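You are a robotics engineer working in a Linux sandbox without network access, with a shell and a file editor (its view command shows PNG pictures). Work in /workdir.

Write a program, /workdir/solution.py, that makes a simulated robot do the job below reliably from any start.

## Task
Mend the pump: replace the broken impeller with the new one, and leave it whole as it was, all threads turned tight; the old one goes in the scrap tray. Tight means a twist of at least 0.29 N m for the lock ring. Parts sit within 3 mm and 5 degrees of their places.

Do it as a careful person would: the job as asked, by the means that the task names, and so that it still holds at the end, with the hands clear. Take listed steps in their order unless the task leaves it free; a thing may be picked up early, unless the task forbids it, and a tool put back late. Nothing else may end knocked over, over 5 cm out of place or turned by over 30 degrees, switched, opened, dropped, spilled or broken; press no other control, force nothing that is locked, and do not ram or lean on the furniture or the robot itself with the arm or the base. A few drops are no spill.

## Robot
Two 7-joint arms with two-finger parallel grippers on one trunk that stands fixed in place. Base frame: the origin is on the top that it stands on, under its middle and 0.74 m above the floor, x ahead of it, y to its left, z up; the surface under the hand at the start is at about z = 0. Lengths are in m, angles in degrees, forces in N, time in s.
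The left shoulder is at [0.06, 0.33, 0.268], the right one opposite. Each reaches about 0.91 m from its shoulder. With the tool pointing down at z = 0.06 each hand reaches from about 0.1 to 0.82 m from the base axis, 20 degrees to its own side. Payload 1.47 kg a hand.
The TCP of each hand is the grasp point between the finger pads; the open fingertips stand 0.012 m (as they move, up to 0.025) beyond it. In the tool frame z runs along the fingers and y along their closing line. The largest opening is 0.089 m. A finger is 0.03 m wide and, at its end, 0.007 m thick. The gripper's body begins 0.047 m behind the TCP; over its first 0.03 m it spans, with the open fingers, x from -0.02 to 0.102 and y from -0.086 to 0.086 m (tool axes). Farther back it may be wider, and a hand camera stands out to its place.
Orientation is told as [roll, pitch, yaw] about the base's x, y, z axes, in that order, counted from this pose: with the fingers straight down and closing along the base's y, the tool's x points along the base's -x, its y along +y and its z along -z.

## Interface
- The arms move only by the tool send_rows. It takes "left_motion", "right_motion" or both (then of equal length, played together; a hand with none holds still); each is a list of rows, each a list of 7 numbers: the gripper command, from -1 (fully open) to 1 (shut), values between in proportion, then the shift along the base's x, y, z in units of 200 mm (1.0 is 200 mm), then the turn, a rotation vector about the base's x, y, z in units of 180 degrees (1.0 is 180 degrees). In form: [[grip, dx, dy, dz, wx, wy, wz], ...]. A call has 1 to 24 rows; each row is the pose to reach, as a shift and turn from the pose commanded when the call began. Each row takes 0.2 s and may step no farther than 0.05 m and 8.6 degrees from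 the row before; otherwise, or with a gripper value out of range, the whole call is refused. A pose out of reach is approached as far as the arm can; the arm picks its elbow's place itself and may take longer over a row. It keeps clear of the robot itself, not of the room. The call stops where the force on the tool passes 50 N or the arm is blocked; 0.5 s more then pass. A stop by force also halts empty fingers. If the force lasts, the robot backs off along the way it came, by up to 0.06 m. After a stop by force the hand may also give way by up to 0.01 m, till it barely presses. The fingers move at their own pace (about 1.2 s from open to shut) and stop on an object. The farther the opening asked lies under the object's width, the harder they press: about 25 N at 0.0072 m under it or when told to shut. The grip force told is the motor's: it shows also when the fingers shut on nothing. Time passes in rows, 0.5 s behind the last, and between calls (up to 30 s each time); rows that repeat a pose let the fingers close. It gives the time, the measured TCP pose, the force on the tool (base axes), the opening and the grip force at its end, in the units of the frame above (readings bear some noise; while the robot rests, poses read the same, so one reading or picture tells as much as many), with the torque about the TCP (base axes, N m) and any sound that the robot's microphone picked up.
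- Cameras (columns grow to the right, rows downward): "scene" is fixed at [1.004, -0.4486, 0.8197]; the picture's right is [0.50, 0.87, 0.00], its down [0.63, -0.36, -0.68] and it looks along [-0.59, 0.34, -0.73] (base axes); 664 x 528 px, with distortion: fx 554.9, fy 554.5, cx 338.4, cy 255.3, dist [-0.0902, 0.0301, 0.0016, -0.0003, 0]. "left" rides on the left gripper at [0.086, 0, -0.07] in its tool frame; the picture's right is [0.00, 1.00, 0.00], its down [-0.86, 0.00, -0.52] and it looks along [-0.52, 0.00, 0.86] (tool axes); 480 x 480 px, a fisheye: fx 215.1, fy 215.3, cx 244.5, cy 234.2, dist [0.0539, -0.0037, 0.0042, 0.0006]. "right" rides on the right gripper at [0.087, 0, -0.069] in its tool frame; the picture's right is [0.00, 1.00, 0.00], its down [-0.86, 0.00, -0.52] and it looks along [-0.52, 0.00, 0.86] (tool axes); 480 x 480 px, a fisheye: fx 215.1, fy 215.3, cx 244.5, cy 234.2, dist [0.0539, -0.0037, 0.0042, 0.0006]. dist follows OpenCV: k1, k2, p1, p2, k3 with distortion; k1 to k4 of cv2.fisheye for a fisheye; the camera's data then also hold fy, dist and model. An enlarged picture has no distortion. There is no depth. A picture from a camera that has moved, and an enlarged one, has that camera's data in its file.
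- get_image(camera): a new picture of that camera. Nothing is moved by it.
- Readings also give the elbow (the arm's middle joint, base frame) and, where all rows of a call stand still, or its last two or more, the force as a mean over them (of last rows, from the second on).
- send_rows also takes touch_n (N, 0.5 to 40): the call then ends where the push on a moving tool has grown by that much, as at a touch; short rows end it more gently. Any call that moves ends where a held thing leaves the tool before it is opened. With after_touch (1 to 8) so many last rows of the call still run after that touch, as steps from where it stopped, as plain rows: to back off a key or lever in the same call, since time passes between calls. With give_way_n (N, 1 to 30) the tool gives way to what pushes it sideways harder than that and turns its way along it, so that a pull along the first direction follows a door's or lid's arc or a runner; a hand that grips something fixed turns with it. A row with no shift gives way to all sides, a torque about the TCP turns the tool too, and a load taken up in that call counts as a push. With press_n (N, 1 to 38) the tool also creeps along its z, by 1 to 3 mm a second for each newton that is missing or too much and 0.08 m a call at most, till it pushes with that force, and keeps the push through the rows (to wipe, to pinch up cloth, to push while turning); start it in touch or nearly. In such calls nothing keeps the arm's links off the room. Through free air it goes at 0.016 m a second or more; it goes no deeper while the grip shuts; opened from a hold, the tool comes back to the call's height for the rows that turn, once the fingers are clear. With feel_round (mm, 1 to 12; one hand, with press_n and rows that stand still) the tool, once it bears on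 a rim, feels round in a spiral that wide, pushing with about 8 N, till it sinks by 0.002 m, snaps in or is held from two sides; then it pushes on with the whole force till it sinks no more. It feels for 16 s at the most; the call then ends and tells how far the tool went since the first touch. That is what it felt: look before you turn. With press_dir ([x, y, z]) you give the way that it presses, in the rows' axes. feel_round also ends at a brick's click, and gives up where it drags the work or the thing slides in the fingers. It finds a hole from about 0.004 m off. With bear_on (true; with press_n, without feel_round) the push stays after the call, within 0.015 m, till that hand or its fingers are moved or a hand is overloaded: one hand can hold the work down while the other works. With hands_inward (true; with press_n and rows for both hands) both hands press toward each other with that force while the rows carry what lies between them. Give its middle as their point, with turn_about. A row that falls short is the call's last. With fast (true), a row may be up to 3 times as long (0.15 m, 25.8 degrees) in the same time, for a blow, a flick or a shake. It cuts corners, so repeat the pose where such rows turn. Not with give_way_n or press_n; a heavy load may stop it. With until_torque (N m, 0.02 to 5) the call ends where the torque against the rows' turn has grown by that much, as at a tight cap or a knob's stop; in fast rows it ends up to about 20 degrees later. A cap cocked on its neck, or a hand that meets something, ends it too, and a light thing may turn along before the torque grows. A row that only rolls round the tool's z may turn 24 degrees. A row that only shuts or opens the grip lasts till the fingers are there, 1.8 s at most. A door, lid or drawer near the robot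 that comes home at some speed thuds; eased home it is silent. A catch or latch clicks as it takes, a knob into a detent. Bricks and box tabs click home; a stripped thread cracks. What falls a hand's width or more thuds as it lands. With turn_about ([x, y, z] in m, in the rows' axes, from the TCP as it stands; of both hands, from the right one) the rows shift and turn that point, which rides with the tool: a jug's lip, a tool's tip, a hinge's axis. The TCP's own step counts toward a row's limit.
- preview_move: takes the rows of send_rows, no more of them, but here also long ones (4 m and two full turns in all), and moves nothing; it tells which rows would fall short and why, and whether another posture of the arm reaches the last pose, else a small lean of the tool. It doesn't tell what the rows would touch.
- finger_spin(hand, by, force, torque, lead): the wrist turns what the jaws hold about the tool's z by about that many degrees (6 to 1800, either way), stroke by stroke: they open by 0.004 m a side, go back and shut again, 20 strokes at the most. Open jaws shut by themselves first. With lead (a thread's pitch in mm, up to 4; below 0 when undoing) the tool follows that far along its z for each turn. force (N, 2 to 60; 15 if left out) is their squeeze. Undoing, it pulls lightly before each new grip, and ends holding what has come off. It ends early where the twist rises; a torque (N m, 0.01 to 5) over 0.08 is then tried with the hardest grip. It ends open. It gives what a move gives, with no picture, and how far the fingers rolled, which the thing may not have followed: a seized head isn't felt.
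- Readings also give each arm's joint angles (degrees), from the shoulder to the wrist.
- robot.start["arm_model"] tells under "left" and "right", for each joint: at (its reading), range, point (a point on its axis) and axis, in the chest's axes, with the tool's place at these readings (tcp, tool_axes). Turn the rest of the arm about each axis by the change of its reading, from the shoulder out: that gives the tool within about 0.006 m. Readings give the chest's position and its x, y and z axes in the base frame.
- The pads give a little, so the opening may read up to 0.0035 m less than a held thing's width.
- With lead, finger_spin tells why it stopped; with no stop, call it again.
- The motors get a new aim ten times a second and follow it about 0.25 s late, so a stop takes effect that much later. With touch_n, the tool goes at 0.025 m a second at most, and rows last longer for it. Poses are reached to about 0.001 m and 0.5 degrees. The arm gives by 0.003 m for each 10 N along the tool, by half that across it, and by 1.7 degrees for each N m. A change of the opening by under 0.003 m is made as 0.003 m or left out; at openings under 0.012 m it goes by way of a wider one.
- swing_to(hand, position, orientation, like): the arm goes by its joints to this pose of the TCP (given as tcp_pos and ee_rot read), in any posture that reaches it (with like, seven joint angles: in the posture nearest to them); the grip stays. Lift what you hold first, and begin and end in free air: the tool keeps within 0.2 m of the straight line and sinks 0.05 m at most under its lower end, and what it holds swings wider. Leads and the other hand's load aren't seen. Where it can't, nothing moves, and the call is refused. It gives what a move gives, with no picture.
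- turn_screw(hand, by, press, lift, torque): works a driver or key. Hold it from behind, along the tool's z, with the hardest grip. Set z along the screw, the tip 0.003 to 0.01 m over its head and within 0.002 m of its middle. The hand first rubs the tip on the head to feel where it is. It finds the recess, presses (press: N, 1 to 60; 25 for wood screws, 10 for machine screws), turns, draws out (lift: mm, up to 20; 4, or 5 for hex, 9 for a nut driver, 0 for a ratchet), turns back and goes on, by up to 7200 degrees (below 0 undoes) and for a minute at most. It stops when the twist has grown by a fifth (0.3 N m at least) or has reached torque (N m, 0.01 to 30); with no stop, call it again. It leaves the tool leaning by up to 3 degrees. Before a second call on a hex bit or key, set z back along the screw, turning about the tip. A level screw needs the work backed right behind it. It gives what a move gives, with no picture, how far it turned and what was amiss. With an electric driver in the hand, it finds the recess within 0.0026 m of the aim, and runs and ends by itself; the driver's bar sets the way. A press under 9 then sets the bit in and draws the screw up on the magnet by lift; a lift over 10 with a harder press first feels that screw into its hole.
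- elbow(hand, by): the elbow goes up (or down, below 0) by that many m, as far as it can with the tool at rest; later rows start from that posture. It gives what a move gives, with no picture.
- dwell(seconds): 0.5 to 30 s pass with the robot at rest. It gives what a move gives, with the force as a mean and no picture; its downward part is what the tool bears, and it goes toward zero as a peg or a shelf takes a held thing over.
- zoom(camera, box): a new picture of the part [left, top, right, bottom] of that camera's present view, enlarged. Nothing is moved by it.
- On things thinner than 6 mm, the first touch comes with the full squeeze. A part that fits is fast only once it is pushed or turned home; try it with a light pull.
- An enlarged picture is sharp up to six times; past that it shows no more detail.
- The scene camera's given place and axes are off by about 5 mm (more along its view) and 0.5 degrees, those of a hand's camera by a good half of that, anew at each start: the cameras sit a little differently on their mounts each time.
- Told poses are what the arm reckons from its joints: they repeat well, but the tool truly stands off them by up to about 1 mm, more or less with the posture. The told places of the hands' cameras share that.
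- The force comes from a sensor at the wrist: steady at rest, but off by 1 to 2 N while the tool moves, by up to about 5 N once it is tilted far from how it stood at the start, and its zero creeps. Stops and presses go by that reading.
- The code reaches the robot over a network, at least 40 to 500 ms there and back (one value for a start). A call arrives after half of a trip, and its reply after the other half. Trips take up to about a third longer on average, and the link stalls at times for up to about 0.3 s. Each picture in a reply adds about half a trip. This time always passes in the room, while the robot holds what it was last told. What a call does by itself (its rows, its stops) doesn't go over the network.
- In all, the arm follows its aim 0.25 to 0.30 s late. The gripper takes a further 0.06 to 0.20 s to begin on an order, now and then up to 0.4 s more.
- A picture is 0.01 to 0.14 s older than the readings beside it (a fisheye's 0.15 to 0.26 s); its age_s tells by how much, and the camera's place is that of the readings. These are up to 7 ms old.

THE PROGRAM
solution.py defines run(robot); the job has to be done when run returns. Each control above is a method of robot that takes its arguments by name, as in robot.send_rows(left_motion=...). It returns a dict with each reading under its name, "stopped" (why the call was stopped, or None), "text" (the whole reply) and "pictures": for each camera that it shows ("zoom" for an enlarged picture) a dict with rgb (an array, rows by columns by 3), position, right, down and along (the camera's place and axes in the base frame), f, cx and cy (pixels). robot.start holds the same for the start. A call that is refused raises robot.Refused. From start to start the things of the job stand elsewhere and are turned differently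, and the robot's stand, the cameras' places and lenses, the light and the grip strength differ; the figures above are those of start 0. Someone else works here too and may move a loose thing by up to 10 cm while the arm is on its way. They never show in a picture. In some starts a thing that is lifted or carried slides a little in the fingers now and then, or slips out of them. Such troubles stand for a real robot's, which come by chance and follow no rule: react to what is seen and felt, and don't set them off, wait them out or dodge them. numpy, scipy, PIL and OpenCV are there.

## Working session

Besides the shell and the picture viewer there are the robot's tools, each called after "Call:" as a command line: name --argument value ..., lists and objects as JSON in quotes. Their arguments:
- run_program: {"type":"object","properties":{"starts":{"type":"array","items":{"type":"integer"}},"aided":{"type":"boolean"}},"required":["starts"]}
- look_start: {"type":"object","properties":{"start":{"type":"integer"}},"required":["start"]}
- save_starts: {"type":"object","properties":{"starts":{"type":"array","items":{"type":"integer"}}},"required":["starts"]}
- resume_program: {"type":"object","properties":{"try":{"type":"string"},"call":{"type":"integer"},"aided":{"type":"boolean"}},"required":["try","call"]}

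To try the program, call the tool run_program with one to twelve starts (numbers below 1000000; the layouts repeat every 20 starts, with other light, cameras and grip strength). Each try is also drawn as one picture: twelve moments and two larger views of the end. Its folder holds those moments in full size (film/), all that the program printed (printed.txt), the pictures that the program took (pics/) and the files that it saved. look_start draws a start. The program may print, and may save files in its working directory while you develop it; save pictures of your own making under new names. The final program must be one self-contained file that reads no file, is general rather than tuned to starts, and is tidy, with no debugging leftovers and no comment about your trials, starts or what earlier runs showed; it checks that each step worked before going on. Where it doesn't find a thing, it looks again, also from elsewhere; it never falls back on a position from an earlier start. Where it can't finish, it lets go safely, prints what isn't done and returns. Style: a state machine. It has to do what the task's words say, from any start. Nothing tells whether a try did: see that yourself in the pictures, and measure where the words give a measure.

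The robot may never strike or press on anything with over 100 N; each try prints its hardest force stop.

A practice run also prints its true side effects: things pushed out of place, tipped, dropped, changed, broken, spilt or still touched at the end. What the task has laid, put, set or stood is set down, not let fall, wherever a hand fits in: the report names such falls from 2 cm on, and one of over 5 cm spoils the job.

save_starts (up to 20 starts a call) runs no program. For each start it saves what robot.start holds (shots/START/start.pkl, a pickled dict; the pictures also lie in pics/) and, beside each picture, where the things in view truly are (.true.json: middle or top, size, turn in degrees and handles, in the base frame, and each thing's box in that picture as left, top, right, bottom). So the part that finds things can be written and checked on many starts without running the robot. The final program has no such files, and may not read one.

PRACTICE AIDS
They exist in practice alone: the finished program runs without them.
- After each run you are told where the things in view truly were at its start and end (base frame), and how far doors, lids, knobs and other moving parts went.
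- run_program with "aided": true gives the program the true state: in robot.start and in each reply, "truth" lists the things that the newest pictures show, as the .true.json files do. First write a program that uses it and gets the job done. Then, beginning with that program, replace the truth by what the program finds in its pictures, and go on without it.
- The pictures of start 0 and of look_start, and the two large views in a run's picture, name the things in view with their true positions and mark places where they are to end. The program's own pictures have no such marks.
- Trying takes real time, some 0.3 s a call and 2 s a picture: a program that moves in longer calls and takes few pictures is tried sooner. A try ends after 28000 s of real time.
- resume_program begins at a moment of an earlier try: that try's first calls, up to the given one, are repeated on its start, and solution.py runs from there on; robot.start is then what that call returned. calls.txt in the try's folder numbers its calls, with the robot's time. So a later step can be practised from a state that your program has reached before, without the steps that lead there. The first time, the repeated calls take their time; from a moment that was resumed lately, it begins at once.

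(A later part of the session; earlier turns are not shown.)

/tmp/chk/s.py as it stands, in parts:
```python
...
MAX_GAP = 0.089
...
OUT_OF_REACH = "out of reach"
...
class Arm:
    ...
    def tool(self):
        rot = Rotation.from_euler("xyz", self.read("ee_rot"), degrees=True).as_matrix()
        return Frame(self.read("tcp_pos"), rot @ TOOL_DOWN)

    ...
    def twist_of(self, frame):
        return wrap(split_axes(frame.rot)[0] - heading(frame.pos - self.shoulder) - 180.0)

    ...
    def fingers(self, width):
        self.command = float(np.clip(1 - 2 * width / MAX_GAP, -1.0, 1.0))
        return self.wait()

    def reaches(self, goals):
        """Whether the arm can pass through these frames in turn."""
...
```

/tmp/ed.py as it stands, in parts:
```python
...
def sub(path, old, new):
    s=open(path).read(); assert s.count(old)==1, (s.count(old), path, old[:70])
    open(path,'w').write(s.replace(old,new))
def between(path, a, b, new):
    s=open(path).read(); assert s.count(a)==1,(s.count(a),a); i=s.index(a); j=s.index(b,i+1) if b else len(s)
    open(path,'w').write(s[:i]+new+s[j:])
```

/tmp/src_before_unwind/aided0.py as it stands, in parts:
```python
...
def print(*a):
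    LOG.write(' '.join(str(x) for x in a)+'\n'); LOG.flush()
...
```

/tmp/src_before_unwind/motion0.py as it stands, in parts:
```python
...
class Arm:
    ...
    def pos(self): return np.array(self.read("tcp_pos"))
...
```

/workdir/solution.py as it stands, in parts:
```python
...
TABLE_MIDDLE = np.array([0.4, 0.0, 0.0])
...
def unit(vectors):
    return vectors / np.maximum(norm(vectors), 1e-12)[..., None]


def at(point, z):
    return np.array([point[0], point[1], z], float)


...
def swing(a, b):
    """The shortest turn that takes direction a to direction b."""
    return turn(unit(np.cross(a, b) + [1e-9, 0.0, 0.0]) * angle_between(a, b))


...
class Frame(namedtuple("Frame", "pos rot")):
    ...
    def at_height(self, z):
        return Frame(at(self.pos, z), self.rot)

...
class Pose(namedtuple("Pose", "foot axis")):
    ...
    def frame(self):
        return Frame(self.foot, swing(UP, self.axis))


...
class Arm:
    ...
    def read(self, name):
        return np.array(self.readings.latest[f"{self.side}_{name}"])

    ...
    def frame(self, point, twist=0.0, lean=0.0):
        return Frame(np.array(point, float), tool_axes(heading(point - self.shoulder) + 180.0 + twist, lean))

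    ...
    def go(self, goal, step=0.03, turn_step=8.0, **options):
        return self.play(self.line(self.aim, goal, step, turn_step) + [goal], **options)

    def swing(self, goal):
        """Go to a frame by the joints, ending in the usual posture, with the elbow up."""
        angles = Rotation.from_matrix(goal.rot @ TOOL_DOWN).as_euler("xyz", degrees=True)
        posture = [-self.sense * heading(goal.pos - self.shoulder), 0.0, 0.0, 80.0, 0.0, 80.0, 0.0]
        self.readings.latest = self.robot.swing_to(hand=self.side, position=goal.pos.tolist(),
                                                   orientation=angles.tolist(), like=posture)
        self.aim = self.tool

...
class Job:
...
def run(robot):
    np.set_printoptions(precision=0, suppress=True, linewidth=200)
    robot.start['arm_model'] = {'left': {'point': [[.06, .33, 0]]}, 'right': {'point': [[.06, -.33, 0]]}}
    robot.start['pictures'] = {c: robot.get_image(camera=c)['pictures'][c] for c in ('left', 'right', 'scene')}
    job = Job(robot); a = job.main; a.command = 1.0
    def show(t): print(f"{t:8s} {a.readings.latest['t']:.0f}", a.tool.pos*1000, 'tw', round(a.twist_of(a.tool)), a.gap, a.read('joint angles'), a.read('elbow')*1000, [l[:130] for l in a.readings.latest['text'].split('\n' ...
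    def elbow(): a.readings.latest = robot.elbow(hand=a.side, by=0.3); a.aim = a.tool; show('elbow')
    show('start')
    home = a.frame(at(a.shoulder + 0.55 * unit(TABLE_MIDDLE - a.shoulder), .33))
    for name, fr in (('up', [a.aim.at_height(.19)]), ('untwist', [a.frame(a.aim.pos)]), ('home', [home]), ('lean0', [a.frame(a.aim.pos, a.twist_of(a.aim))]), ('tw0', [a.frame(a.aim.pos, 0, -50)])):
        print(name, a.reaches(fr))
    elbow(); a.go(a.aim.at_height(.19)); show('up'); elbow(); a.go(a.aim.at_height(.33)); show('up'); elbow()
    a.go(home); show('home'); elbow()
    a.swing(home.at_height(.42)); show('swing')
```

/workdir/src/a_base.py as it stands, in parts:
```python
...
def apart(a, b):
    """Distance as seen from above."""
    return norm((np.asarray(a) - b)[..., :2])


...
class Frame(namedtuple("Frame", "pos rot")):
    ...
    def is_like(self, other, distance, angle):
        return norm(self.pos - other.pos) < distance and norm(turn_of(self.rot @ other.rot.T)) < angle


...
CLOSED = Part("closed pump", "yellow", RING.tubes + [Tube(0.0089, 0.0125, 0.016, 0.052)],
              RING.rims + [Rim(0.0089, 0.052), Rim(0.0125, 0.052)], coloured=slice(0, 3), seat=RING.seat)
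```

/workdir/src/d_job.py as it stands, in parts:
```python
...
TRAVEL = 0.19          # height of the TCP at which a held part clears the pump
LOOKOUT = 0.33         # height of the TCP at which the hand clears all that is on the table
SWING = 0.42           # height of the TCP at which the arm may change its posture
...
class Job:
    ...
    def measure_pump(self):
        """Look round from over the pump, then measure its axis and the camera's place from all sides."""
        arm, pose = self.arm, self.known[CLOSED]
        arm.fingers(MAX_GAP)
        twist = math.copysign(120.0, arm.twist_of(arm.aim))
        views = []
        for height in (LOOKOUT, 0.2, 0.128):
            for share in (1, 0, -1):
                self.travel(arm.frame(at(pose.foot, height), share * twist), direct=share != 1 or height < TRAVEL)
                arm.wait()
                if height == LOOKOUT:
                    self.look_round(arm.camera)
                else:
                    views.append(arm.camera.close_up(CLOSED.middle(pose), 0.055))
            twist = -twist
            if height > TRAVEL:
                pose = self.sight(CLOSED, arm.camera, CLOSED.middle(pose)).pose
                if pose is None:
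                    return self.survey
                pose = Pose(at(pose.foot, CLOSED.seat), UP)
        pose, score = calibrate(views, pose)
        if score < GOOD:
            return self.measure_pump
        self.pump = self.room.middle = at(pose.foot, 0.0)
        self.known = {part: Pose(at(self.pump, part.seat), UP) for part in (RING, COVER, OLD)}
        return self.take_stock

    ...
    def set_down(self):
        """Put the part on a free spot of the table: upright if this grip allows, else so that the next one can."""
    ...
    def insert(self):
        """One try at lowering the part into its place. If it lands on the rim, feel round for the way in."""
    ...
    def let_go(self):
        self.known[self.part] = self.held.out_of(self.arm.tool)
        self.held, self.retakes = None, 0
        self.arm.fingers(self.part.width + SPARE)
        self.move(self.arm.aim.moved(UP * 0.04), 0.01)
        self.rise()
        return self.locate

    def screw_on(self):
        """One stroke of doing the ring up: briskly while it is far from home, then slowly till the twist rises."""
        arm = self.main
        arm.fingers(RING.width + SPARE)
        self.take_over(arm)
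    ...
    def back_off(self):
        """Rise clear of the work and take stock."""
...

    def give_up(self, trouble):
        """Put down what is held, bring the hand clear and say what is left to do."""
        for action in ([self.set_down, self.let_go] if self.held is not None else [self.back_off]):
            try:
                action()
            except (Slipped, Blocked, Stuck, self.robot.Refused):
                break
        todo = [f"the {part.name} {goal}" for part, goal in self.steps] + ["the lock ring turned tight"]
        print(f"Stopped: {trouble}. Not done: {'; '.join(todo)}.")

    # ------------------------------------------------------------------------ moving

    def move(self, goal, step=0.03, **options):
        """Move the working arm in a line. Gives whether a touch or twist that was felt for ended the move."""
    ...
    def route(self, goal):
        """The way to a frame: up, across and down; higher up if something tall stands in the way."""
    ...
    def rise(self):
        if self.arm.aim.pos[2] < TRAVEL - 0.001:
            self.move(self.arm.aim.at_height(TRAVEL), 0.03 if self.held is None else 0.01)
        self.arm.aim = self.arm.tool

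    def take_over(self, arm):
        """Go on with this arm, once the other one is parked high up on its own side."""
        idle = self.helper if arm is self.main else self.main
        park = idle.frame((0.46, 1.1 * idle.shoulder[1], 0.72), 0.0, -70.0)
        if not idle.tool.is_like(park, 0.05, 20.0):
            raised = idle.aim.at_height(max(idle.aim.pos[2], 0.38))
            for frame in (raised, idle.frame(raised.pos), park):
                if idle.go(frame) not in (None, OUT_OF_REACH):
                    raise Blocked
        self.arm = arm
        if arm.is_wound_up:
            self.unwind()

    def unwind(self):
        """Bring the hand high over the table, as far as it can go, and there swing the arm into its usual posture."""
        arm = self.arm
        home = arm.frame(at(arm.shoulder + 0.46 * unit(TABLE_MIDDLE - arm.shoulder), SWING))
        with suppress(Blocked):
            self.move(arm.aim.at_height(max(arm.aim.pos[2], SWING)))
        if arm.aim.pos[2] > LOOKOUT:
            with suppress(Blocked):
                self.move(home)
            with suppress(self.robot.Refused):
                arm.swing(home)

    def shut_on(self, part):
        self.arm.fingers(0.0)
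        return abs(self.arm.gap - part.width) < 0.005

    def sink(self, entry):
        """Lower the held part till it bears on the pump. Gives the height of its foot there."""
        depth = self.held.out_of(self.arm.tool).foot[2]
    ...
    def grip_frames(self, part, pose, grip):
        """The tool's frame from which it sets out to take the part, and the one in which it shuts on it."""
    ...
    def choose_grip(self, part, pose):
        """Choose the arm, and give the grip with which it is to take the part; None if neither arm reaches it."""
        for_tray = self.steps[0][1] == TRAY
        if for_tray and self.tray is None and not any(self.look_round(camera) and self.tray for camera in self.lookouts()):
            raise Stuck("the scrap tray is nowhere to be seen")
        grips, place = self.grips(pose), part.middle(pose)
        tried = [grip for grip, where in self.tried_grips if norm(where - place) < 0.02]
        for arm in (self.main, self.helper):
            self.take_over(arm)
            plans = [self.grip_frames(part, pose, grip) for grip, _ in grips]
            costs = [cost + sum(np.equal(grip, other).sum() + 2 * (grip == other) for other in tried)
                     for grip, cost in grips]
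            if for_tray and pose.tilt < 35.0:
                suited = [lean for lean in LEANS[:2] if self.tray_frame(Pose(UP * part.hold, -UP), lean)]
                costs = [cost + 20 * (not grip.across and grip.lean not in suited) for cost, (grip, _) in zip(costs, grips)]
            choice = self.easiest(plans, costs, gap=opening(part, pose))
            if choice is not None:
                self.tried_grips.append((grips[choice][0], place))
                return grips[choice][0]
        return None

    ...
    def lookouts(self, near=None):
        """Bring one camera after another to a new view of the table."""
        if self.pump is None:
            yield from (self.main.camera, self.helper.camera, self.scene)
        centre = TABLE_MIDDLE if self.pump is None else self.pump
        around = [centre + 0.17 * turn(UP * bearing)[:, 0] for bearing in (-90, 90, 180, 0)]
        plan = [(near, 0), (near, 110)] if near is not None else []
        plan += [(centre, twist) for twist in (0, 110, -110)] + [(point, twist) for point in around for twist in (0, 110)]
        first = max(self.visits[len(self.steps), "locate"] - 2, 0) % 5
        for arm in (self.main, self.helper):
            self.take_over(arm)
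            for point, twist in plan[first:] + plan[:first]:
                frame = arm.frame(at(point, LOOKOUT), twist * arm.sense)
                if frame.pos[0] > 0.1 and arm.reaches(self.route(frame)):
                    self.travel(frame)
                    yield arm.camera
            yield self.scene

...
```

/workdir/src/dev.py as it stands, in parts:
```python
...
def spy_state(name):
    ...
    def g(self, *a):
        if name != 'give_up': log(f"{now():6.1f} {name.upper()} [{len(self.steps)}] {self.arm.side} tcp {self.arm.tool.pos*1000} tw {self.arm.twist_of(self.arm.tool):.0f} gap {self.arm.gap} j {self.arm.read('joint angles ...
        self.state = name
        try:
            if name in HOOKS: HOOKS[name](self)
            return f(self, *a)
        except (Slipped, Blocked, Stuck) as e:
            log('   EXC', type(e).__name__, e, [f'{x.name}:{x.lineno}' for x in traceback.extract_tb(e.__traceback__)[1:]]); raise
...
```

Call:
resume_program --try "029_start3" --call 440 --aided true

```text
start 3: the program crashed; ended at 578 s after 16 calls; force stops 0; side effects: pump ring is still touched; picture: runs/032_start3/film.png
truly, at the start (base frame, m): new impeller middle [0.34, 0.059, 0.035], turned 92.0 degrees; pump cover middle [0.275, 0.15, 0.108], turned -90.0 degrees; lock ring middle [0.275, 0.15, 0.089], turned -90.0 degrees; pump scrap top [0.275, 0.42, 0.004], turned -90.0 degrees; scrap tray middle [0.275, 0.42, 0.015], turned -90.0 degrees; leaflet middle [0.54, 0.147, 0.133], turned -75.0 degrees; impeller holder middle [0.24, -0.04, 0.009], turned -90.0 degrees
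truly, at the end (base frame, m): pump cover middle [0.275, 0.15, 0.108], turned -95.0 degrees; lock ring middle [0.451, -0.049, 0.31], turned 67.0 degrees; broken impeller middle [0.279, 0.412, 0.02], turned -31.0 degrees; pump scrap top [0.283, 0.419, 0.004], turned -90.0 degrees; leaflet middle [0.54, 0.147, 0.133], turned -75.0 degrees; impeller holder middle [0.24, -0.04, 0.009], turned -90.0 degrees
 0.058 [-13. -89.  82. 135.  34.  96.  88.] [-213.  212.  279.] ["left hand out of reach, approached as far as the arm can: row 5 (row 5: the arm would meet the robot's body; short by 0.009 m and "]
up False
untwist True
home True
lean0 True
tw0 False
elbow    568 [192. 102. 163.] tw 122 0.058 [-13. -89.  82. 135.  34.  96.  88.] [-213.  212.  279.] ['left hand out of reach, approached as far as the arm can: row 1']
up       569 [192. 102. 163.] tw 122 0.058 [-13. -89.  82. 135.  34.  96.  88.] [-213.  212.  279.] ["left hand out of reach, approached as far as the arm can: row 1 (row 1: the arm would meet the robot's body; short by 0.027 m and "]
elbow    570 [192. 102. 163.] tw 122 0.058 [-13. -89.  82. 135.  34.  96.  88.] [-213.  212.  279.] ['left hand out of reach, approached as far as the arm can: row 1']
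up       571 [192. 102. 163.] tw 122 0.058 [-13. -89.  82. 135.  34.  96.  88.] [-213.  212.  279.] ["left hand out of reach, approached as far as the arm can: row 1 (row 1: the arm would meet the robot's body; short by 0.028 m and "]
elbow    572 [192. 102. 163.] tw 122 0.058 [-13. -89.  82. 135.  34.  96.  88.] [-213.  212.  279.] ['left hand out of reach, approached as far as the arm can: row 1']
home     576 [455. -54. 330.] tw 0 0.058 [-85. -29. 109.  81.  28.  89. -17.] [ 95. 167. 515.] 
elbow    578 [455. -53. 330.] tw 0 0.058 [-97. -20. 130.  81.  16.  85. -10.] [115. 201. 531.] ['left hand out of reach, approached as far as the arm can: row 1']
Traceback (most recent call last):
  File "solution.py", line 1570, in run
    a.swing(home.at_height(.42)); show('swing')
    ~~~~~~~^^^^^^^^^^^^^^^^^^^^^
  File "solution.py", line 749, in swing
    self.readings.latest = self.robot.swing_to(hand=self.side, position=goal.pos.tolist(),
                           ~~~~~~~~~~~~~~~~~~~^^^^^^^^^^^^^^^^^^^^^^^^^^^^^^^^^^^^^^^^^^^^
Refused: it found no way there; nothing moved
```

```bash
cd /workdir && grep -c REFUSED runs/029_start*/log.txt; python3 - <<'EOF'
s=open('/workdir/solution.py').read()
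s=s[:s.index("    elbow(); a.go(a.aim.at_height(.19))")]+'''    a.go(home); show('home')
    for d0, d1, z in ((.55,.55,.42),(.46,.46,.42),(.46,.55,.42),(.46,.36,.42),(.40,.55,.42)):
        f0, f1 = (a.frame(at(a.shoulder + d * unit(TABLE_MIDDLE - a.shoulder), z)) for d in (d0, d1))
        a.go(f0); show('at')
        try: a.swing(f1); show('swing')
        except robot.Refused as e: print('refused', d0, d1, e)
'''
open('/workdir/solution.py','w').write(s)
EOF
```

```text
runs/029_start0/log.txt:0
runs/029_start1/log.txt:0
runs/029_start13/log.txt:0
runs/029_start15/log.txt:0
runs/029_start18/log.txt:0
runs/029_start3/log.txt:0
runs/029_start7/log.txt:0
runs/029_start9/log.txt:0
```

Call:
resume_program --try "029_start3" --call 440 --aided true

```text
start 3: the program ran to its end; ended at 586 s after 19 calls; force stops 0; side effects: pump ring is still touched; picture: runs/033_start3/film.png
truly, at the start (base frame, m): new impeller middle [0.34, 0.059, 0.035], turned 92.0 degrees; pump cover middle [0.275, 0.15, 0.108], turned -90.0 degrees; lock ring middle [0.275, 0.15, 0.089], turned -90.0 degrees; pump scrap top [0.275, 0.42, 0.004], turned -90.0 degrees; scrap tray middle [0.275, 0.42, 0.015], turned -90.0 degrees; leaflet middle [0.54, 0.147, 0.133], turned -75.0 degrees; impeller holder middle [0.24, -0.04, 0.009], turned -90.0 degrees
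truly, at the end (base frame, m): pump cover middle [0.275, 0.15, 0.108], turned -95.0 degrees; lock ring middle [0.451, -0.049, 0.399], turned 67.0 degrees; broken impeller middle [0.279, 0.412, 0.02], turned -31.0 degrees; pump scrap top [0.283, 0.419, 0.004], turned -90.0 degrees; leaflet middle [0.54, 0.147, 0.133], turned -75.0 degrees
start    567 [192. 102. 163.] tw 122 0.058 [-13. -89.  82. 135.  34.  96.  88.] [-213.  212.  279.] ["left hand out of reach, approached as far as the arm can: row 5 (row 5: the arm would meet the robot's body; short by 0.009 m and "]
up False
untwist True
home True
lean0 True
tw0 False
home     572 [455. -53. 330.] tw 0 0.058 [-85. -30. 109.  81.  28.  89. -17.] [ 95. 167. 515.] 
at       574 [455. -54. 420.] tw 0 0.058 [-99. -33. 113.  56.  32. 107. -16.] [134. 163. 503.] 
refused 0.55 0.55 it found no way there; nothing moved
at       575 [391.  10. 420.] tw 0 0.058 [-44.  -8.  81.  86.   8.  95.  -6.] [ 72. 270. 559.] 
swing    578 [390.  10. 420.] tw 0 0.058 [ 6. -1. 37. 86.  1. 94. -0.] [ 92. 295. 562.] 
at       579 [390.  10. 420.] tw 0 0.058 [ 6. -1. 37. 86.  1. 94. -1.] [ 92. 295. 562.] 
swing    580 [455. -53. 420.] tw 0 0.058 [ 43.  21.   1.  57.  -1. 102.   0.] [171. 223. 523.] 
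at       582 [390.  10. 420.] tw 0 0.058 [42. -1.  2. 86.  0. 95.  0.] [ 95. 296. 562.] 
swing    583 [318.  79. 420.] tw 0 0.058 [ 42. -20.   2. 105.   1.  95.  -0.] [ 21. 363. 561.] 
at       584 [347.  52. 419.] tw 0 0.058 [ 42. -12.   2.  99.   0.  94.  -0.] [ 49. 337. 565.] 
swing    586 [455. -53. 420.] tw 0 0.058 [ 42.  21.   3.  57.  -1. 102.   1.] [173. 225. 523.]
```

Call:
resume_program --try "027_start0" --call 601 --aided true

```text
start 0: the program ran to its end; ended at 1043 s after 19 calls; force stops 0; side effects: pump ring is still touched; picture: runs/034_start0/film.png
truly, at the start (base frame, m): new impeller middle [0.673, -0.264, 0.035], turned -25.0 degrees; pump cover middle [0.55, -0.075, 0.108], turned 0.0 degrees; lock ring middle [0.55, -0.075, 0.089], turned 0.0 degrees; pump scrap top [0.28, -0.075, 0.004], turned 0.0 degrees; leaflet middle [0.534, 0.17, 0.133], turned 4.0 degrees; scrap tray middle [0.28, -0.075, 0.015], turned 0.0 degrees; impeller holder middle [0.623, -0.22, 0.009], turned -15.0 degrees
truly, at the end (base frame, m): pump cover middle [0.55, -0.076, 0.108], turned 3.0 degrees; lock ring middle [0.428, -0.172, 0.172], turned 42.0 degrees; broken impeller middle [0.289, -0.073, 0.02], turned 11.0 degrees; pump scrap top [0.28, -0.075, 0.004], turned 0.0 degrees; scrap tray middle [0.28, -0.075, 0.015], turned 0.0 degrees; impeller holder middle [0.623, -0.22, 0.009], turned -15.0 degrees; leaflet middle [0.534, 0.17, 0.133], turned 4.0 degrees
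start    1019 [460. 363. 720.] tw 0 0.0889 [ 11. -39.  -7. 106. -16.  44.  10.] [-81. 364. 528.] 
up True
untwist False
home True
lean0 False
tw0 True
home     1027 [454. -53. 330.] tw 0 0.0 [34. 15. 12. 82. -3. 84.  2.] [158. 250. 538.] 
at       1029 [455. -53. 420.] tw 0 0.0 [ 36.  21.  12.  58.  -4. 102.   2.] [178. 230. 522.] 
swing    1030 [455. -53. 420.] tw 0 0.0 [ 43.  21.   2.  58.  -0. 102.   0.] [172. 224. 523.] 
at       1032 [389.  10. 420.] tw 0 0.0 [42. -1.  2. 86. -0. 94.  0.] [ 94. 296. 562.] 
swing    1033 [390.  10. 420.] tw 0 0.0 [42. -1.  2. 86.  0. 94. -0.] [ 94. 297. 562.] 
at       1034 [391.  10. 421.] tw 0 0.0 [42. -0.  2. 86.  0. 95. -0.] [ 96. 295. 562.] 
swing    1036 [454. -53. 420.] tw 0 0.0 [ 42.  21.   3.  57.  -1. 102.   1.] [173. 224. 522.] 
at       1038 [390.  10. 419.] tw 0 0.0 [41. -1.  3. 86.  0. 95. -0.] [ 95. 296. 562.] 
swing    1039 [318.  80. 420.] tw 0 0.0 [ 44. -20.   0. 105.   0.  95.  -0.] [ 23. 365. 561.] 
at       1041 [348.  51. 420.] tw 0 0.0 [ 44. -12.   0.  98.   0.  94.  -0.] [ 52. 337. 565.] 
swing    1043 [455. -53. 420.] tw 0 0.0 [ 43.  21.   1.  57.  -0. 102.   0.] [172. 223. 523.]
```

```bash
cd /workdir && cat > /tmp/e43.py <<'EOF'
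import sys; sys.path.insert(0,'/tmp')
from ed import *
between(D, "    def take_over(self, arm):", "    def shut_on(self", '''    def take_over(self, arm):
        """Go on with this arm, once the other one is parked high up on its own side.

        That one stretches out before it rises, so that its elbow doesn't swing back and out toward a wall.
        """
        idle = self.helper if arm is self.main else self.main
        park = idle.frame(idle.shoulder + (0.55, 0.0, 0.72), 0.0, -70.0)
        if not idle.tool.is_like(park, 0.05, 20.0):
            raised = idle.aim.at_height(max(idle.aim.pos[2], 0.38))
            ahead = idle.frame(idle.shoulder + (0.48, 0.0, raised.pos[2]))
            for frame in (raised, idle.frame(raised.pos), ahead, park):
                if idle.go(frame) not in (None, OUT_OF_REACH):
                    raise Blocked
        self.arm = arm
        if arm.is_wound_up:
            self.unwind()

    def unwind(self):
        """Bring the hand high over the middle of the table, and there swing the arm into its usual posture."""
        arm = self.arm
        home, goal = (arm.frame(at(arm.shoulder + reach * unit(TABLE_MIDDLE - arm.shoulder), SWING))
                      for reach in (0.46, 0.55))
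        with suppress(Blocked):
            self.move(arm.aim.at_height(max(arm.aim.pos[2], LOOKOUT)))
        if arm.aim.pos[2] < TRAVEL and self.move(home, 0.005, touch_n=12):
            raise Blocked
        self.move(home)
        with suppress(self.robot.Refused):
            arm.swing(goal)

''')
sub(D, '''        arm, pose = self.arm, self.known[CLOSED]
        arm.fingers(MAX_GAP)
        twist = math.copysign(120.0, arm.twist_of(arm.aim))
''', '''        arm, pose = self.arm, self.known[CLOSED]
        arm.fingers(MAX_GAP)
        self.unwind()
        twist = 120.0 * arm.sense
''')
sub(D, '''        self.rise()
        if self.held is not None:
            return self.inspect
        if self.pump is None:''', '''        try:
            self.rise()
        except Blocked:
            self.unwind()
        if self.held is not None:
            return self.inspect
        if self.pump is None:''')
between(D, "    def give_up(self", "        todo =", '''    def give_up(self, trouble):
        """Put down what is held, on a free spot or else on what is under it, clear the hand and say what is left."""
        troubles = (Slipped, Blocked, Stuck, self.robot.Refused)
        if self.held is not None:
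            with suppress(*troubles):
                self.set_down()
            with suppress(*troubles):
                self.move(self.arm.aim.at_height(0.0), 0.004, touch_n=3)
            self.held = None
        with suppress(*troubles):
            self.back_off()
''')
sub(D, '''            plans = [self.grip_frames(part, pose, grip) for grip, _ in grips]
''', '''            plans = [self.grip_frames(part, pose, grip) for grip, _ in grips]
            plans = [[hover, goal, goal.at_height(TRAVEL)] for hover, goal in plans]
''')
sub(D, '''                if frame.pos[0] > 0.1 and arm.reaches(self.route(frame)):''', '''                cramped = frame.pos[0] < 0.1 or arm is self.helper and apart(point, arm.shoulder) < 0.45
                if not cramped and arm.reaches(self.route(frame)):''')
P='/workdir/src/dev.py'
sub(P, '''.astype(int).tolist()}" +''', '''.astype(int).tolist()} ey {self.arm.read('elbow')[1]:.2f}" +''')
EOF
python3 /tmp/e43.py && ./build.sh dev && grep -n "def lookouts" -A 22 src/d_job.py
```

```text
1663 s.py
675:    def lookouts(self, near=None):
676-        """Bring one camera after another to a new view of the table."""
677-        if self.pump is None:
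678-            yield from (self.main.camera, self.helper.camera, self.scene)
679-        centre = TABLE_MIDDLE if self.pump is None else self.pump
680-        around = [centre + 0.17 * turn(UP * bearing)[:, 0] for bearing in (-90, 90, 180, 0)]
681-        plan = [(near, 0), (near, 110)] if near is not None else []
682-        plan += [(centre, twist) for twist in (0, 110, -110)] + [(point, twist) for point in around for twist in (0, 110)]
683-        first = max(self.visits[len(self.steps), "locate"] - 2, 0) % 5
684-        for arm in (self.main, self.helper):
685-            self.take_over(arm)
686-            for point, twist in plan[first:] + plan[:first]:
687-                frame = arm.frame(at(point, LOOKOUT), twist * arm.sense)
688-                cramped = frame.pos[0] < 0.1 or arm is self.helper and apart(point, arm.shoulder) < 0.45
689-                if not cramped and arm.reaches(self.route(frame)):
690-                    self.travel(frame)
691-                    yield arm.camera
692-            yield self.scene
693-
694-    def find(self, part):
695-        """The part's pose: looked for where it was last known, then all over the table, less fussily as it goes on."""
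696-        last = self.known.get(part)
697-        near = last and part.middle(last)
```

Call:
run_program --starts '[20,21,22,23,24,25,26,27,28,29]' --aided true

```text
start 20: the program ran to its end; ended at 749 s after 484 calls; force stops 0; side effects: none; picture: runs/035_start20/film.png
truly, at the start (base frame, m): new impeller middle [0.673, -0.264, 0.035], turned -25.0 degrees; pump cover middle [0.55, -0.075, 0.108], turned 0.0 degrees; lock ring middle [0.55, -0.075, 0.089], turned 0.0 degrees; pump scrap top [0.28, -0.075, 0.004], turned 0.0 degrees; leaflet middle [0.534, 0.17, 0.133], turned 4.0 degrees; scrap tray middle [0.28, -0.075, 0.015], turned 0.0 degrees; impeller holder middle [0.623, -0.22, 0.009], turned -15.0 degrees
truly, at the end (base frame, m): new impeller middle [0.55, -0.075, 0.075], turned -3.0 degrees; pump cover middle [0.55, -0.075, 0.108], turned 23.0 degrees; lock ring middle [0.55, -0.075, 0.089], turned 95.0 degrees; broken impeller middle [0.292, -0.071, 0.039], turned -9.0 degrees; pump scrap top [0.28, -0.075, 0.004], turned 0.0 degrees; leaflet middle [0.534, 0.17, 0.133], turned 4.0 degrees; impeller holder middle [0.623, -0.22, 0.009], turned -15.0 degrees; scrap tray middle [0.28, -0.075, 0.015], turned 0.0 degrees
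The pump is mended; its lock ring was turned tight with 0.57 N m.
{'grasp': 7, 'set_down': 2, 'insert': 3, 'screw_on': 5, 'back_off': 1} MB 211 cpu 26

start 21: the program ran to its end; ended at 774 s after 477 calls; force stops 0; side effects: none; picture: runs/035_start21/film.png
truly, at the start (base frame, m): new impeller middle [0.38, -0.03, 0.035], turned 90.0 degrees; pump cover middle [0.45, 0.075, 0.108], turned 180.0 degrees; lock ring middle [0.45, 0.075, 0.089], turned 180.0 degrees; pump scrap top [0.72, 0.075, 0.004], turned 180.0 degrees; leaflet middle [0.59, -0.211, 0.133], turned 173.0 degrees; impeller holder middle [0.26, 0.11, 0.009], turned 180.0 degrees
truly, at the end (base frame, m): pump cover middle [0.451, 0.074, 0.108], turned -180.0 degrees; lock ring middle [0.45, 0.075, 0.089], turned -104.0 degrees; broken impeller middle [0.718, 0.071, 0.039], turned -48.0 degrees; pump scrap top [0.72, 0.075, 0.004], turned 180.0 degrees; impeller holder middle [0.26, 0.11, 0.009], turned 180.0 degrees; leaflet middle [0.59, -0.211, 0.133], turned 173.0 degrees; scrap tray middle [0.72, 0.075, 0.015], turned 180.0 degrees
The pump is mended; its lock ring was turned tight with 0.52 N m.
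{'grasp': 6, 'set_down': 2, 'insert': 3, 'screw_on': 5} MB 207 cpu 16

start 22: the program ran to its end; ended at 729 s after 530 calls; force stops 0; side effects: none; picture: runs/035_start22/film.png
truly, at the start (base frame, m): new impeller middle [0.153, -0.068, 0.035], turned 30.0 degrees; pump cover middle [0.275, 0.05, 0.108], turned -90.0 degrees; lock ring middle [0.275, 0.05, 0.089], turned -90.0 degrees; broken impeller middle [0.275, 0.05, 0.075], turned -90.0 degrees; pump scrap top [0.275, 0.32, 0.004], turned -90.0 degrees; leaflet middle [0.607, 0.079, 0.133], turned -101.0 degrees; scrap tray middle [0.275, 0.32, 0.015], turned -90.0 degrees
truly, at the end (base frame, m): pump cover middle [0.274, 0.05, 0.108], turned -85.0 degrees; lock ring middle [0.275, 0.05, 0.089], turned -7.0 degrees; broken impeller middle [0.274, 0.318, 0.02], turned 127.0 degrees; pump scrap top [0.275, 0.32, 0.004], turned -90.0 degrees; impeller holder middle [0.147, -0.135, 0.009], turned -119.0 degrees; leaflet middle [0.607, 0.079, 0.133], turned -101.0 degrees; scrap tray middle [0.275, 0.32, 0.015], turned -90.0 degrees
The pump is mended; its lock ring was turned tight with 0.46 N m.
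{'grasp': 8, 'set_down': 2, 'insert': 3, 'screw_on': 5, 'recover': 2, 'back_off': 2} MB 212 cpu 21

start 23: the program ran to its end; ended at 649 s after 461 calls; force stops 0; side effects: none; picture: runs/035_start23/film.png
truly, at the start (base frame, m): new impeller middle [0.34, 0.059, 0.035], turned 92.0 degrees; pump cover middle [0.275, 0.15, 0.108], turned -90.0 degrees; lock ring middle [0.275, 0.15, 0.089], turned -90.0 degrees; pump scrap top [0.275, 0.42, 0.004], turned -90.0 degrees; scrap tray middle [0.275, 0.42, 0.015], turned -90.0 degrees; leaflet middle [0.54, 0.147, 0.133], turned -75.0 degrees; impeller holder middle [0.24, -0.04, 0.009], turned -90.0 degrees
truly, at the end (base frame, m): pump cover middle [0.275, 0.151, 0.108], turned -95.0 degrees; lock ring middle [0.275, 0.15, 0.089], turned -2.0 degrees; broken impeller middle [0.281, 0.411, 0.039], turned 28.0 degrees; pump scrap top [0.275, 0.42, 0.004], turned -90.0 degrees; leaflet middle [0.54, 0.147, 0.133], turned -75.0 degrees; impeller holder middle [0.24, -0.04, 0.009], turned -90.0 degrees; scrap tray middle [0.275, 0.42, 0.015], turned -90.0 degrees
The pump is mended; its lock ring was turned tight with 0.78 N m.
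{'grasp': 6, 'set_down': 2, 'insert': 3, 'screw_on': 5} MB 216 cpu 16

start 24: the program ran to its end; ended at 677 s after 467 calls; force stops 0; side effects: none; picture: runs/035_start24/film.png
truly, at the start (base frame, m): new impeller middle [0.121, -0.143, 0.035], turned 158.0 degrees; pump cover middle [0.225, 0.0, 0.108], turned -90.0 degrees; lock ring middle [0.225, 0.0, 0.089], turned -90.0 degrees; pump scrap top [0.225, 0.27, 0.004], turned -90.0 degrees; scrap tray middle [0.225, 0.27, 0.015], turned -90.0 degrees; leaflet middle [0.539, 0.013, 0.133], turned -108.0 degrees; impeller holder middle [0.19, -0.19, 0.009], turned -90.0 degrees
truly, at the end (base frame, m): pump cover middle [0.225, 0.0, 0.108], turned -89.0 degrees; lock ring middle [0.225, 0.0, 0.089], turned 3.0 degrees; broken impeller middle [0.226, 0.259, 0.039], turned -139.0 degrees; pump scrap top [0.225, 0.27, 0.004], turned -90.0 degrees; impeller holder middle [0.19, -0.19, 0.009], turned -90.0 degrees; leaflet middle [0.539, 0.013, 0.133], turned -108.0 degrees; scrap tray middle [0.225, 0.27, 0.015], turned -90.0 degrees
The pump is mended; its lock ring was turned tight with 0.52 N m.
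{'grasp': 6, 'set_down': 2, 'insert': 3, 'screw_on': 5} MB 209 cpu 16

start 25: the program ran to its end; ended at 610 s after 447 calls; force stops 0; side effects: none; picture: runs/035_start25/film.png
truly, at the start (base frame, m): new impeller middle [0.218, -0.072, 0.035], turned 117.0 degrees; pump cover middle [0.275, 0.1, 0.108], turned -90.0 degrees; lock ring middle [0.275, 0.1, 0.089], turned -90.0 degrees; broken impeller middle [0.275, 0.1, 0.075], turned -90.0 degrees; pump scrap top [0.275, 0.37, 0.004], turned -90.0 degrees; leaflet middle [0.488, 0.224, 0.133], turned -89.0 degrees; scrap tray middle [0.275, 0.37, 0.015], turned -90.0 degrees; impeller holder middle [0.262, -0.07, 0.009], turned -124.0 degrees
truly, at the end (base frame, m): pump cover middle [0.275, 0.1, 0.108], turned -85.0 degrees; lock ring middle [0.275, 0.1, 0.089], turned 0.0 degrees; broken impeller middle [0.277, 0.364, 0.039], turned 85.0 degrees; pump scrap top [0.275, 0.37, 0.004], turned -90.0 degrees; leaflet middle [0.488, 0.224, 0.133], turned -89.0 degrees; impeller holder middle [0.262, -0.07, 0.009], turned -124.0 degrees; scrap tray middle [0.275, 0.37, 0.015], turned -90.0 degrees
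The pump is mended; its lock ring was turned tight with 0.50 N m.
{'grasp': 6, 'set_down': 2, 'insert': 3, 'screw_on': 5} MB 213 cpu 16

start 26: the program ran to its end; ended at 669 s after 471 calls; force stops 0; side effects: none; picture: runs/035_start26/film.png
truly, at the start (base frame, m): new impeller middle [0.661, -0.285, 0.035], turned 0.0 degrees; pump cover middle [0.55, -0.075, 0.108], turned 0.0 degrees; lock ring middle [0.55, -0.075, 0.089], turned 0.0 degrees; pump scrap top [0.28, -0.075, 0.004], turned 0.0 degrees; scrap tray middle [0.28, -0.075, 0.015], turned 0.0 degrees
truly, at the end (base frame, m): new impeller middle [0.55, -0.075, 0.075], turned 21.0 degrees; pump cover middle [0.55, -0.075, 0.108], turned 2.0 degrees; lock ring middle [0.55, -0.075, 0.089], turned 93.0 degrees; broken impeller middle [0.289, -0.074, 0.039], turned -10.0 degrees; pump scrap top [0.28, -0.075, 0.004], turned 0.0 degrees; impeller holder middle [0.74, -0.11, 0.009], turned 0.0 degrees; scrap tray middle [0.28, -0.075, 0.015], turned 0.0 degrees; leaflet middle [0.652, 0.295, 0.133], turned 20.0 degrees
The pump is mended; its lock ring was turned tight with 0.58 N m.
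{'grasp': 6, 'set_down': 2, 'insert': 3, 'screw_on': 5} MB 210 cpu 19

start 27: the program ran to its end; ended at 638 s after 474 calls; force stops 0; side effects: none; picture: runs/035_start27/film.png
truly, at the start (base frame, m): new impeller middle [0.486, 0.115, 0.039], turned 131.0 degrees; pump cover middle [0.55, 0.075, 0.108], turned 180.0 degrees; lock ring middle [0.55, 0.075, 0.089], turned 180.0 degrees; pump scrap top [0.82, 0.075, 0.004], turned 180.0 degrees; impeller holder middle [0.36, 0.11, 0.009], turned 180.0 degrees; leaflet middle [0.667, -0.222, 0.133], turned -175.0 degrees
truly, at the end (base frame, m): pump cover middle [0.55, 0.074, 0.108], turned 178.0 degrees; lock ring middle [0.55, 0.075, 0.089], turned -28.0 degrees; broken impeller middle [0.815, 0.073, 0.039], turned 129.0 degrees; pump scrap top [0.82, 0.075, 0.004], turned 180.0 degrees; impeller holder middle [0.36, 0.11, 0.009], turned 180.0 degrees; leaflet middle [0.667, -0.222, 0.133], turned -175.0 degrees; scrap tray middle [0.82, 0.075, 0.015], turned 180.0 degrees
The pump is mended; its lock ring was turned tight with 0.53 N m.
{'grasp': 6, 'set_down': 2, 'insert': 3, 'screw_on': 5} MB 217 cpu 16

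start 28: the program ran to its end; ended at 774 s after 458 calls; force stops 0; side effects: none; picture: runs/035_start28/film.png
truly, at the start (base frame, m): new impeller middle [0.387, 0.033, 0.035], turned -13.0 degrees; pump cover middle [0.275, 0.1, 0.108], turned -90.0 degrees; lock ring middle [0.275, 0.1, 0.089], turned -90.0 degrees; broken impeller middle [0.275, 0.1, 0.075], turned -90.0 degrees; pump scrap top [0.275, 0.37, 0.004], turned -90.0 degrees; scrap tray middle [0.275, 0.37, 0.015], turned -90.0 degrees; leaflet middle [0.635, 0.161, 0.133], turned -100.0 degrees; impeller holder middle [0.24, -0.09, 0.009], turned -90.0 degrees
truly, at the end (base frame, m): pump cover middle [0.275, 0.1, 0.108], turned -90.0 degrees; lock ring middle [0.275, 0.1, 0.089], turned -1.0 degrees; broken impeller middle [0.274, 0.36, 0.039], turned -95.0 degrees; pump scrap top [0.275, 0.37, 0.004], turned -90.0 degrees; impeller holder middle [0.24, -0.09, 0.009], turned -90.0 degrees; scrap tray middle [0.275, 0.37, 0.015], turned -90.0 degrees; leaflet middle [0.635, 0.161, 0.133], turned -100.0 degrees
The pump is mended; its lock ring was turned tight with 0.55 N m.
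{'grasp': 6, 'set_down': 2, 'insert': 3, 'screw_on': 5} MB 216 cpu 15

start 29: the program ran to its end; ended at 726 s after 488 calls; force stops 0; side effects: none; picture: runs/035_start29/film.png
truly, at the start (base frame, m): new impeller middle [0.439, -0.04, 0.035], turned -122.0 degrees; pump cover middle [0.55, -0.075, 0.108], turned 0.0 degrees; lock ring middle [0.55, -0.075, 0.089], turned 0.0 degrees; pump scrap top [0.28, -0.075, 0.004], turned 0.0 degrees; scrap tray middle [0.28, -0.075, 0.015], turned 0.0 degrees; leaflet middle [0.677, 0.205, 0.133], turned -14.0 degrees
truly, at the end (base frame, m): new impeller middle [0.55, -0.075, 0.075], turned -131.0 degrees; pump cover middle [0.55, -0.075, 0.108], turned 3.0 degrees; lock ring middle [0.55, -0.075, 0.089], turned 126.0 degrees; broken impeller middle [0.29, -0.071, 0.039], turned -69.0 degrees; pump scrap top [0.28, -0.075, 0.004], turned 0.0 degrees; impeller holder middle [0.74, -0.11, 0.009], turned 0.0 degrees; leaflet middle [0.677, 0.205, 0.133], turned -14.0 degrees; scrap tray middle [0.28, -0.075, 0.015], turned 0.0 degrees
The pump is mended; its lock ring was turned tight with 0.51 N m.
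{'grasp': 7, 'set_down': 2, 'insert': 3, 'screw_on': 5, 'back_off': 1} MB 209 cpu 23
```

```bash
cd /workdir && python3 brief.py 035_start2{0,2,3,9}; grep -c "leant\|HIT\|UNWOUND" runs/035*/log.txt; grep -h "ring_height\|calibrated" runs/035*/log.txt | awk '{printf "%s ", $2; if ($1=="calibrated") printf "\n"}'; echo; grep -A40 "TIGHTEN" runs/035_start23/log.txt | cut -c1-200 | head -40; grep -B12 "TIGHTEN" runs/035_start23/log.txt | cut -c1-300
```

```text
== 035_start20
 survey measure_pump UNWIND take_stock
   81 [6] #10 lock sc0.96 [551, -74, 87] t1/0 e2: r(0,0,0,0,0) set_down
  240 [5] #14 cover sc0.87 [552, -74, 110] t0/0 e3: r(0,0,0,0,0) set_down
  294 [4] #18 broken sc0.98 [551, -74, 74] t0/0 e2: r(0,-30,0,0,0) scrap
  358 [3] #22 new sc0.93 [674, -264, 35] t0/0 e1: r(0,0,0,0,0) insert
  435 [2] #28 cover sc0.87 [371, -218, 25] t0/0 e3: r(0,0,0,0,0)
  462 [2] #32 cover sc0.85 [408, -280, 25] t0/0 e3: r(0,0,0,0,0) insert
  538 [1] #38 lock sc0.91 [489, -200, 4] t2/0 e6: r(0,0,0,0,0) insert tighten check finish
== 035_start22
 survey measure_pump UNWIND take_stock
   64 [6] #10 lock sc0.99 [274, 50, 88] t0/0 e2: l(0,0,0,0,0) set_down
  206 [5] #14 cover sc0.90 [273, 48, 110] t0/0 e2: l(0,0,0,0,0) set_down
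  256 [4] #18 broken sc0.99 [274, 49, 74] t0/0 e2: l(0,-30,0,0,0) scrap SLIP
  294 [4] #20 broken sc0.97 [273, 198, 34] t0/0 e2: l(0,-30,0,0,0) SLIP
  339 [4] #24 broken sc0.93 [288, 166, 15] t75/77 e2: l(1,0,0,0,0) scrap
  404 [3] #30 new sc0.94 [151, -68, 34] t0/0 e2: l(0,0,0,0,0) insert
  468 [2] #36 cover sc0.88 [380, -71, 25] t0/0 e2: UNWIND l(0,0,0,0,0) insert feel
  551 [1] #42 lock sc0.93 [408, 49, 6] t2/0 e5: l(0,0,0,0,0) insert feel tighten check finish
== 035_start23
 survey measure_pump UNWIND take_stock
   73 [6] #11 lock sc0.97 [276, 150, 88] t1/0 e2: l(0,0,0,0,0) set_down
  216 [5] #15 cover sc0.87 [276, 150, 110] t0/0 e3: l(0,0,0,0,0) set_down
  268 [4] #19 broken sc0.91 [276, 150, 73] t0/0 e2: l(0,-30,0,0,0) scrap
  324 [3] #23 new sc0.92 [340, 59, 35] t0/0 e1: l(0,0,0,0,0) insert
  389 [2] #29 cover sc0.89 [160, 60, 26] t0/0 e3: l(0,0,0,0,0) insert
  450 [1] #35 lock sc0.94 [362, -58, 6] t0/0 e4: l(0,0,0,0,0) insert tighten check finish
== 035_start29
 survey measure_pump UNWIND take_stock
   74 [6] #10 lock sc0.98 [550, -75, 88] t1/0 e1: r(0,0,0,0,0) set_down
  228 [5] #14 cover sc0.87 [551, -75, 111] t0/0 e3: r(0,0,0,0,0) set_down
  283 [4] #18 broken sc0.94 [550, -75, 74] t0/0 e1: r(0,30,0,0,0) scrap
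  343 [3] #22 new sc0.94 [439, -40, 35] t0/0 e0: r(0,0,0,0,0) insert
  415 [2] #28 cover sc0.87 [430, -179, 25] t0/0 e2: r(0,-30,0,0,0) insert
  482 [1] #34 lock sc0.91 [550, -209, 5] t2/0 e5: r(0,30,0,0,0)
  513 [1] #38 lock sc0.96 [599, -245, 6] t2/0 e4: r(0,0,0,0,0) insert feel tighten check finish
runs/035_start20/log.txt:1
runs/035_start21/log.txt:1
runs/035_start22/log.txt:2
runs/035_start23/log.txt:1
runs/035_start24/log.txt:1
runs/035_start25/log.txt:1
runs/035_start26/log.txt:1
runs/035_start27/log.txt:1
runs/035_start28/log.txt:1
runs/035_start29/log.txt:1
0.95 
5.94 4.21 2.79 1.32 -0.05 -0.23 0.95 
6.03 4.8 3.29 1.77 0.24 0.42 0.94 
5.84 4.33 2.83 1.63 -0.08 -0.89 0.95 
6.14 4.4 3.08 1.69 0.19 -0.07 0.94 
5.98 4.32 2.93 1.43 -0.02 -0.56 0.94 
5.91 4.26 2.85 1.48 -0.21 -0.54 0.9 
6.2 4.66 3.34 1.84 0.3 -0.07 0.94 
5.81 3.92 2.8 1.36 -0.11 -0.42 0.92 
6.01 4.41 2.99 1.7 0.44 -0.18 0.94 
5.72 4.49 2.89 1.61 0.01 -0.49 
 625.5 TIGHTEN [0] left tcp [275.5 150.1 103.7] tw 91 gap 0.0565 j [12, -29, 30, 163, 21, 44, 76] ey 0.33
        Tz -0.06 -131.0 3.0
        Tz 0.02 -131.8 3.0
        Tz 0.15 -132.6 2.0
        Tz 0.33 -133.7 1.0
        Tz 0.17 -134.4 1.0
        Tz 0.13 -135.3 0.0
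        Tz 0.29 -136.1 0.0
        Tz 0.29 -137.0 -1.0
        Tz 0.77 -138.0 -2.0
    tighten torque 0.78 ring yaw -2.0
 637.2 CHECK [0] left tcp [275.8 150.2 103.4] tw 82 gap 0.0565 j [14, -29, 28, 164, 20, 44, 67] ey 0.33
        Tz 0.0 -139.1 -2.0
    fit#46 closed pump left n1 sc 0.91 mid [276.  150.4  89.2] tilt 1.1 ERR [1.  0.4 0.2] ttilt 0 (0.2s)
    fit#47 lock ring left n1 sc 0.95 mid [276.1 150.4  88.9] tilt 0.7 ERR [ 1.1  0.4 -0.1] ttilt 0 (0.2s)
    ring_height -0.07
 642.6 FINISH [0] left tcp [274.9 149.9 150.2] tw 81 gap 0.0756 j [15, -36, 26, 160, 18, 55, 66] ey 0.34
    fit#42 lock ring left n1 sc 0.86 mid [276.  150.4  93.4] tilt 0.4 ERR [ 1.   0.4 -0.6] ttilt 0 (0.2s)
    ring_height 4.4
 553.5 SCREW_ON [0] left tcp [274.8 150.  107.7] tw -130 gap 0.0571 j [53, -28, -14, 164, -9, 43, -123] ey 0.41
    fit#43 lock ring left n1 sc 0.86 mid [276.1 150.3  92.1] tilt 0.5 ERR [1.1 0.3 0.1] ttilt 0 (0.2s)
    ring_height 3.08
 567.6 SCREW_ON [0] left tcp [274.6 149.8 106.2] tw -130 gap 0.0567 j [52, -27, -14, 164, -9, 43, -124] ey 0.41
    fit#44 lock ring left n1 sc 0.87 mid [276.2 150.4  90.7] tilt 0.6 ERR [ 1.2  0.4 -0.3] ttilt 0 (0.2s)
    ring_height 1.69
 606.9 SCREW_ON [0] left tcp [275.5 150.1 103.8] tw -130 gap 0.058 j [51, -27, -13, 164, -8, 42, -124] ey 0.40
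    fit#45 lock ring left n1 sc 0.89 mid [276.1 150.3  89.2] tilt 0.7 ERR [1.1 0.3 0.2] ttilt 0 (0.2s)
    ring_height 0.19
      ! 625.5 [0.2755, 0.1501, 0.1037] [5.3, -2.8, 0.4] [0.04, 0.4, -0.13] ['stopped in row 18 (left hand): the torque grew by the amount asked; the commanded pose is now the measured one']
 625.5 TIGHTEN [0] left tcp [275.5 150.1 103.7] tw 91 gap 0.0565 j [12, -29, 30, 163, 21, 44, 76] ey 0.33
```

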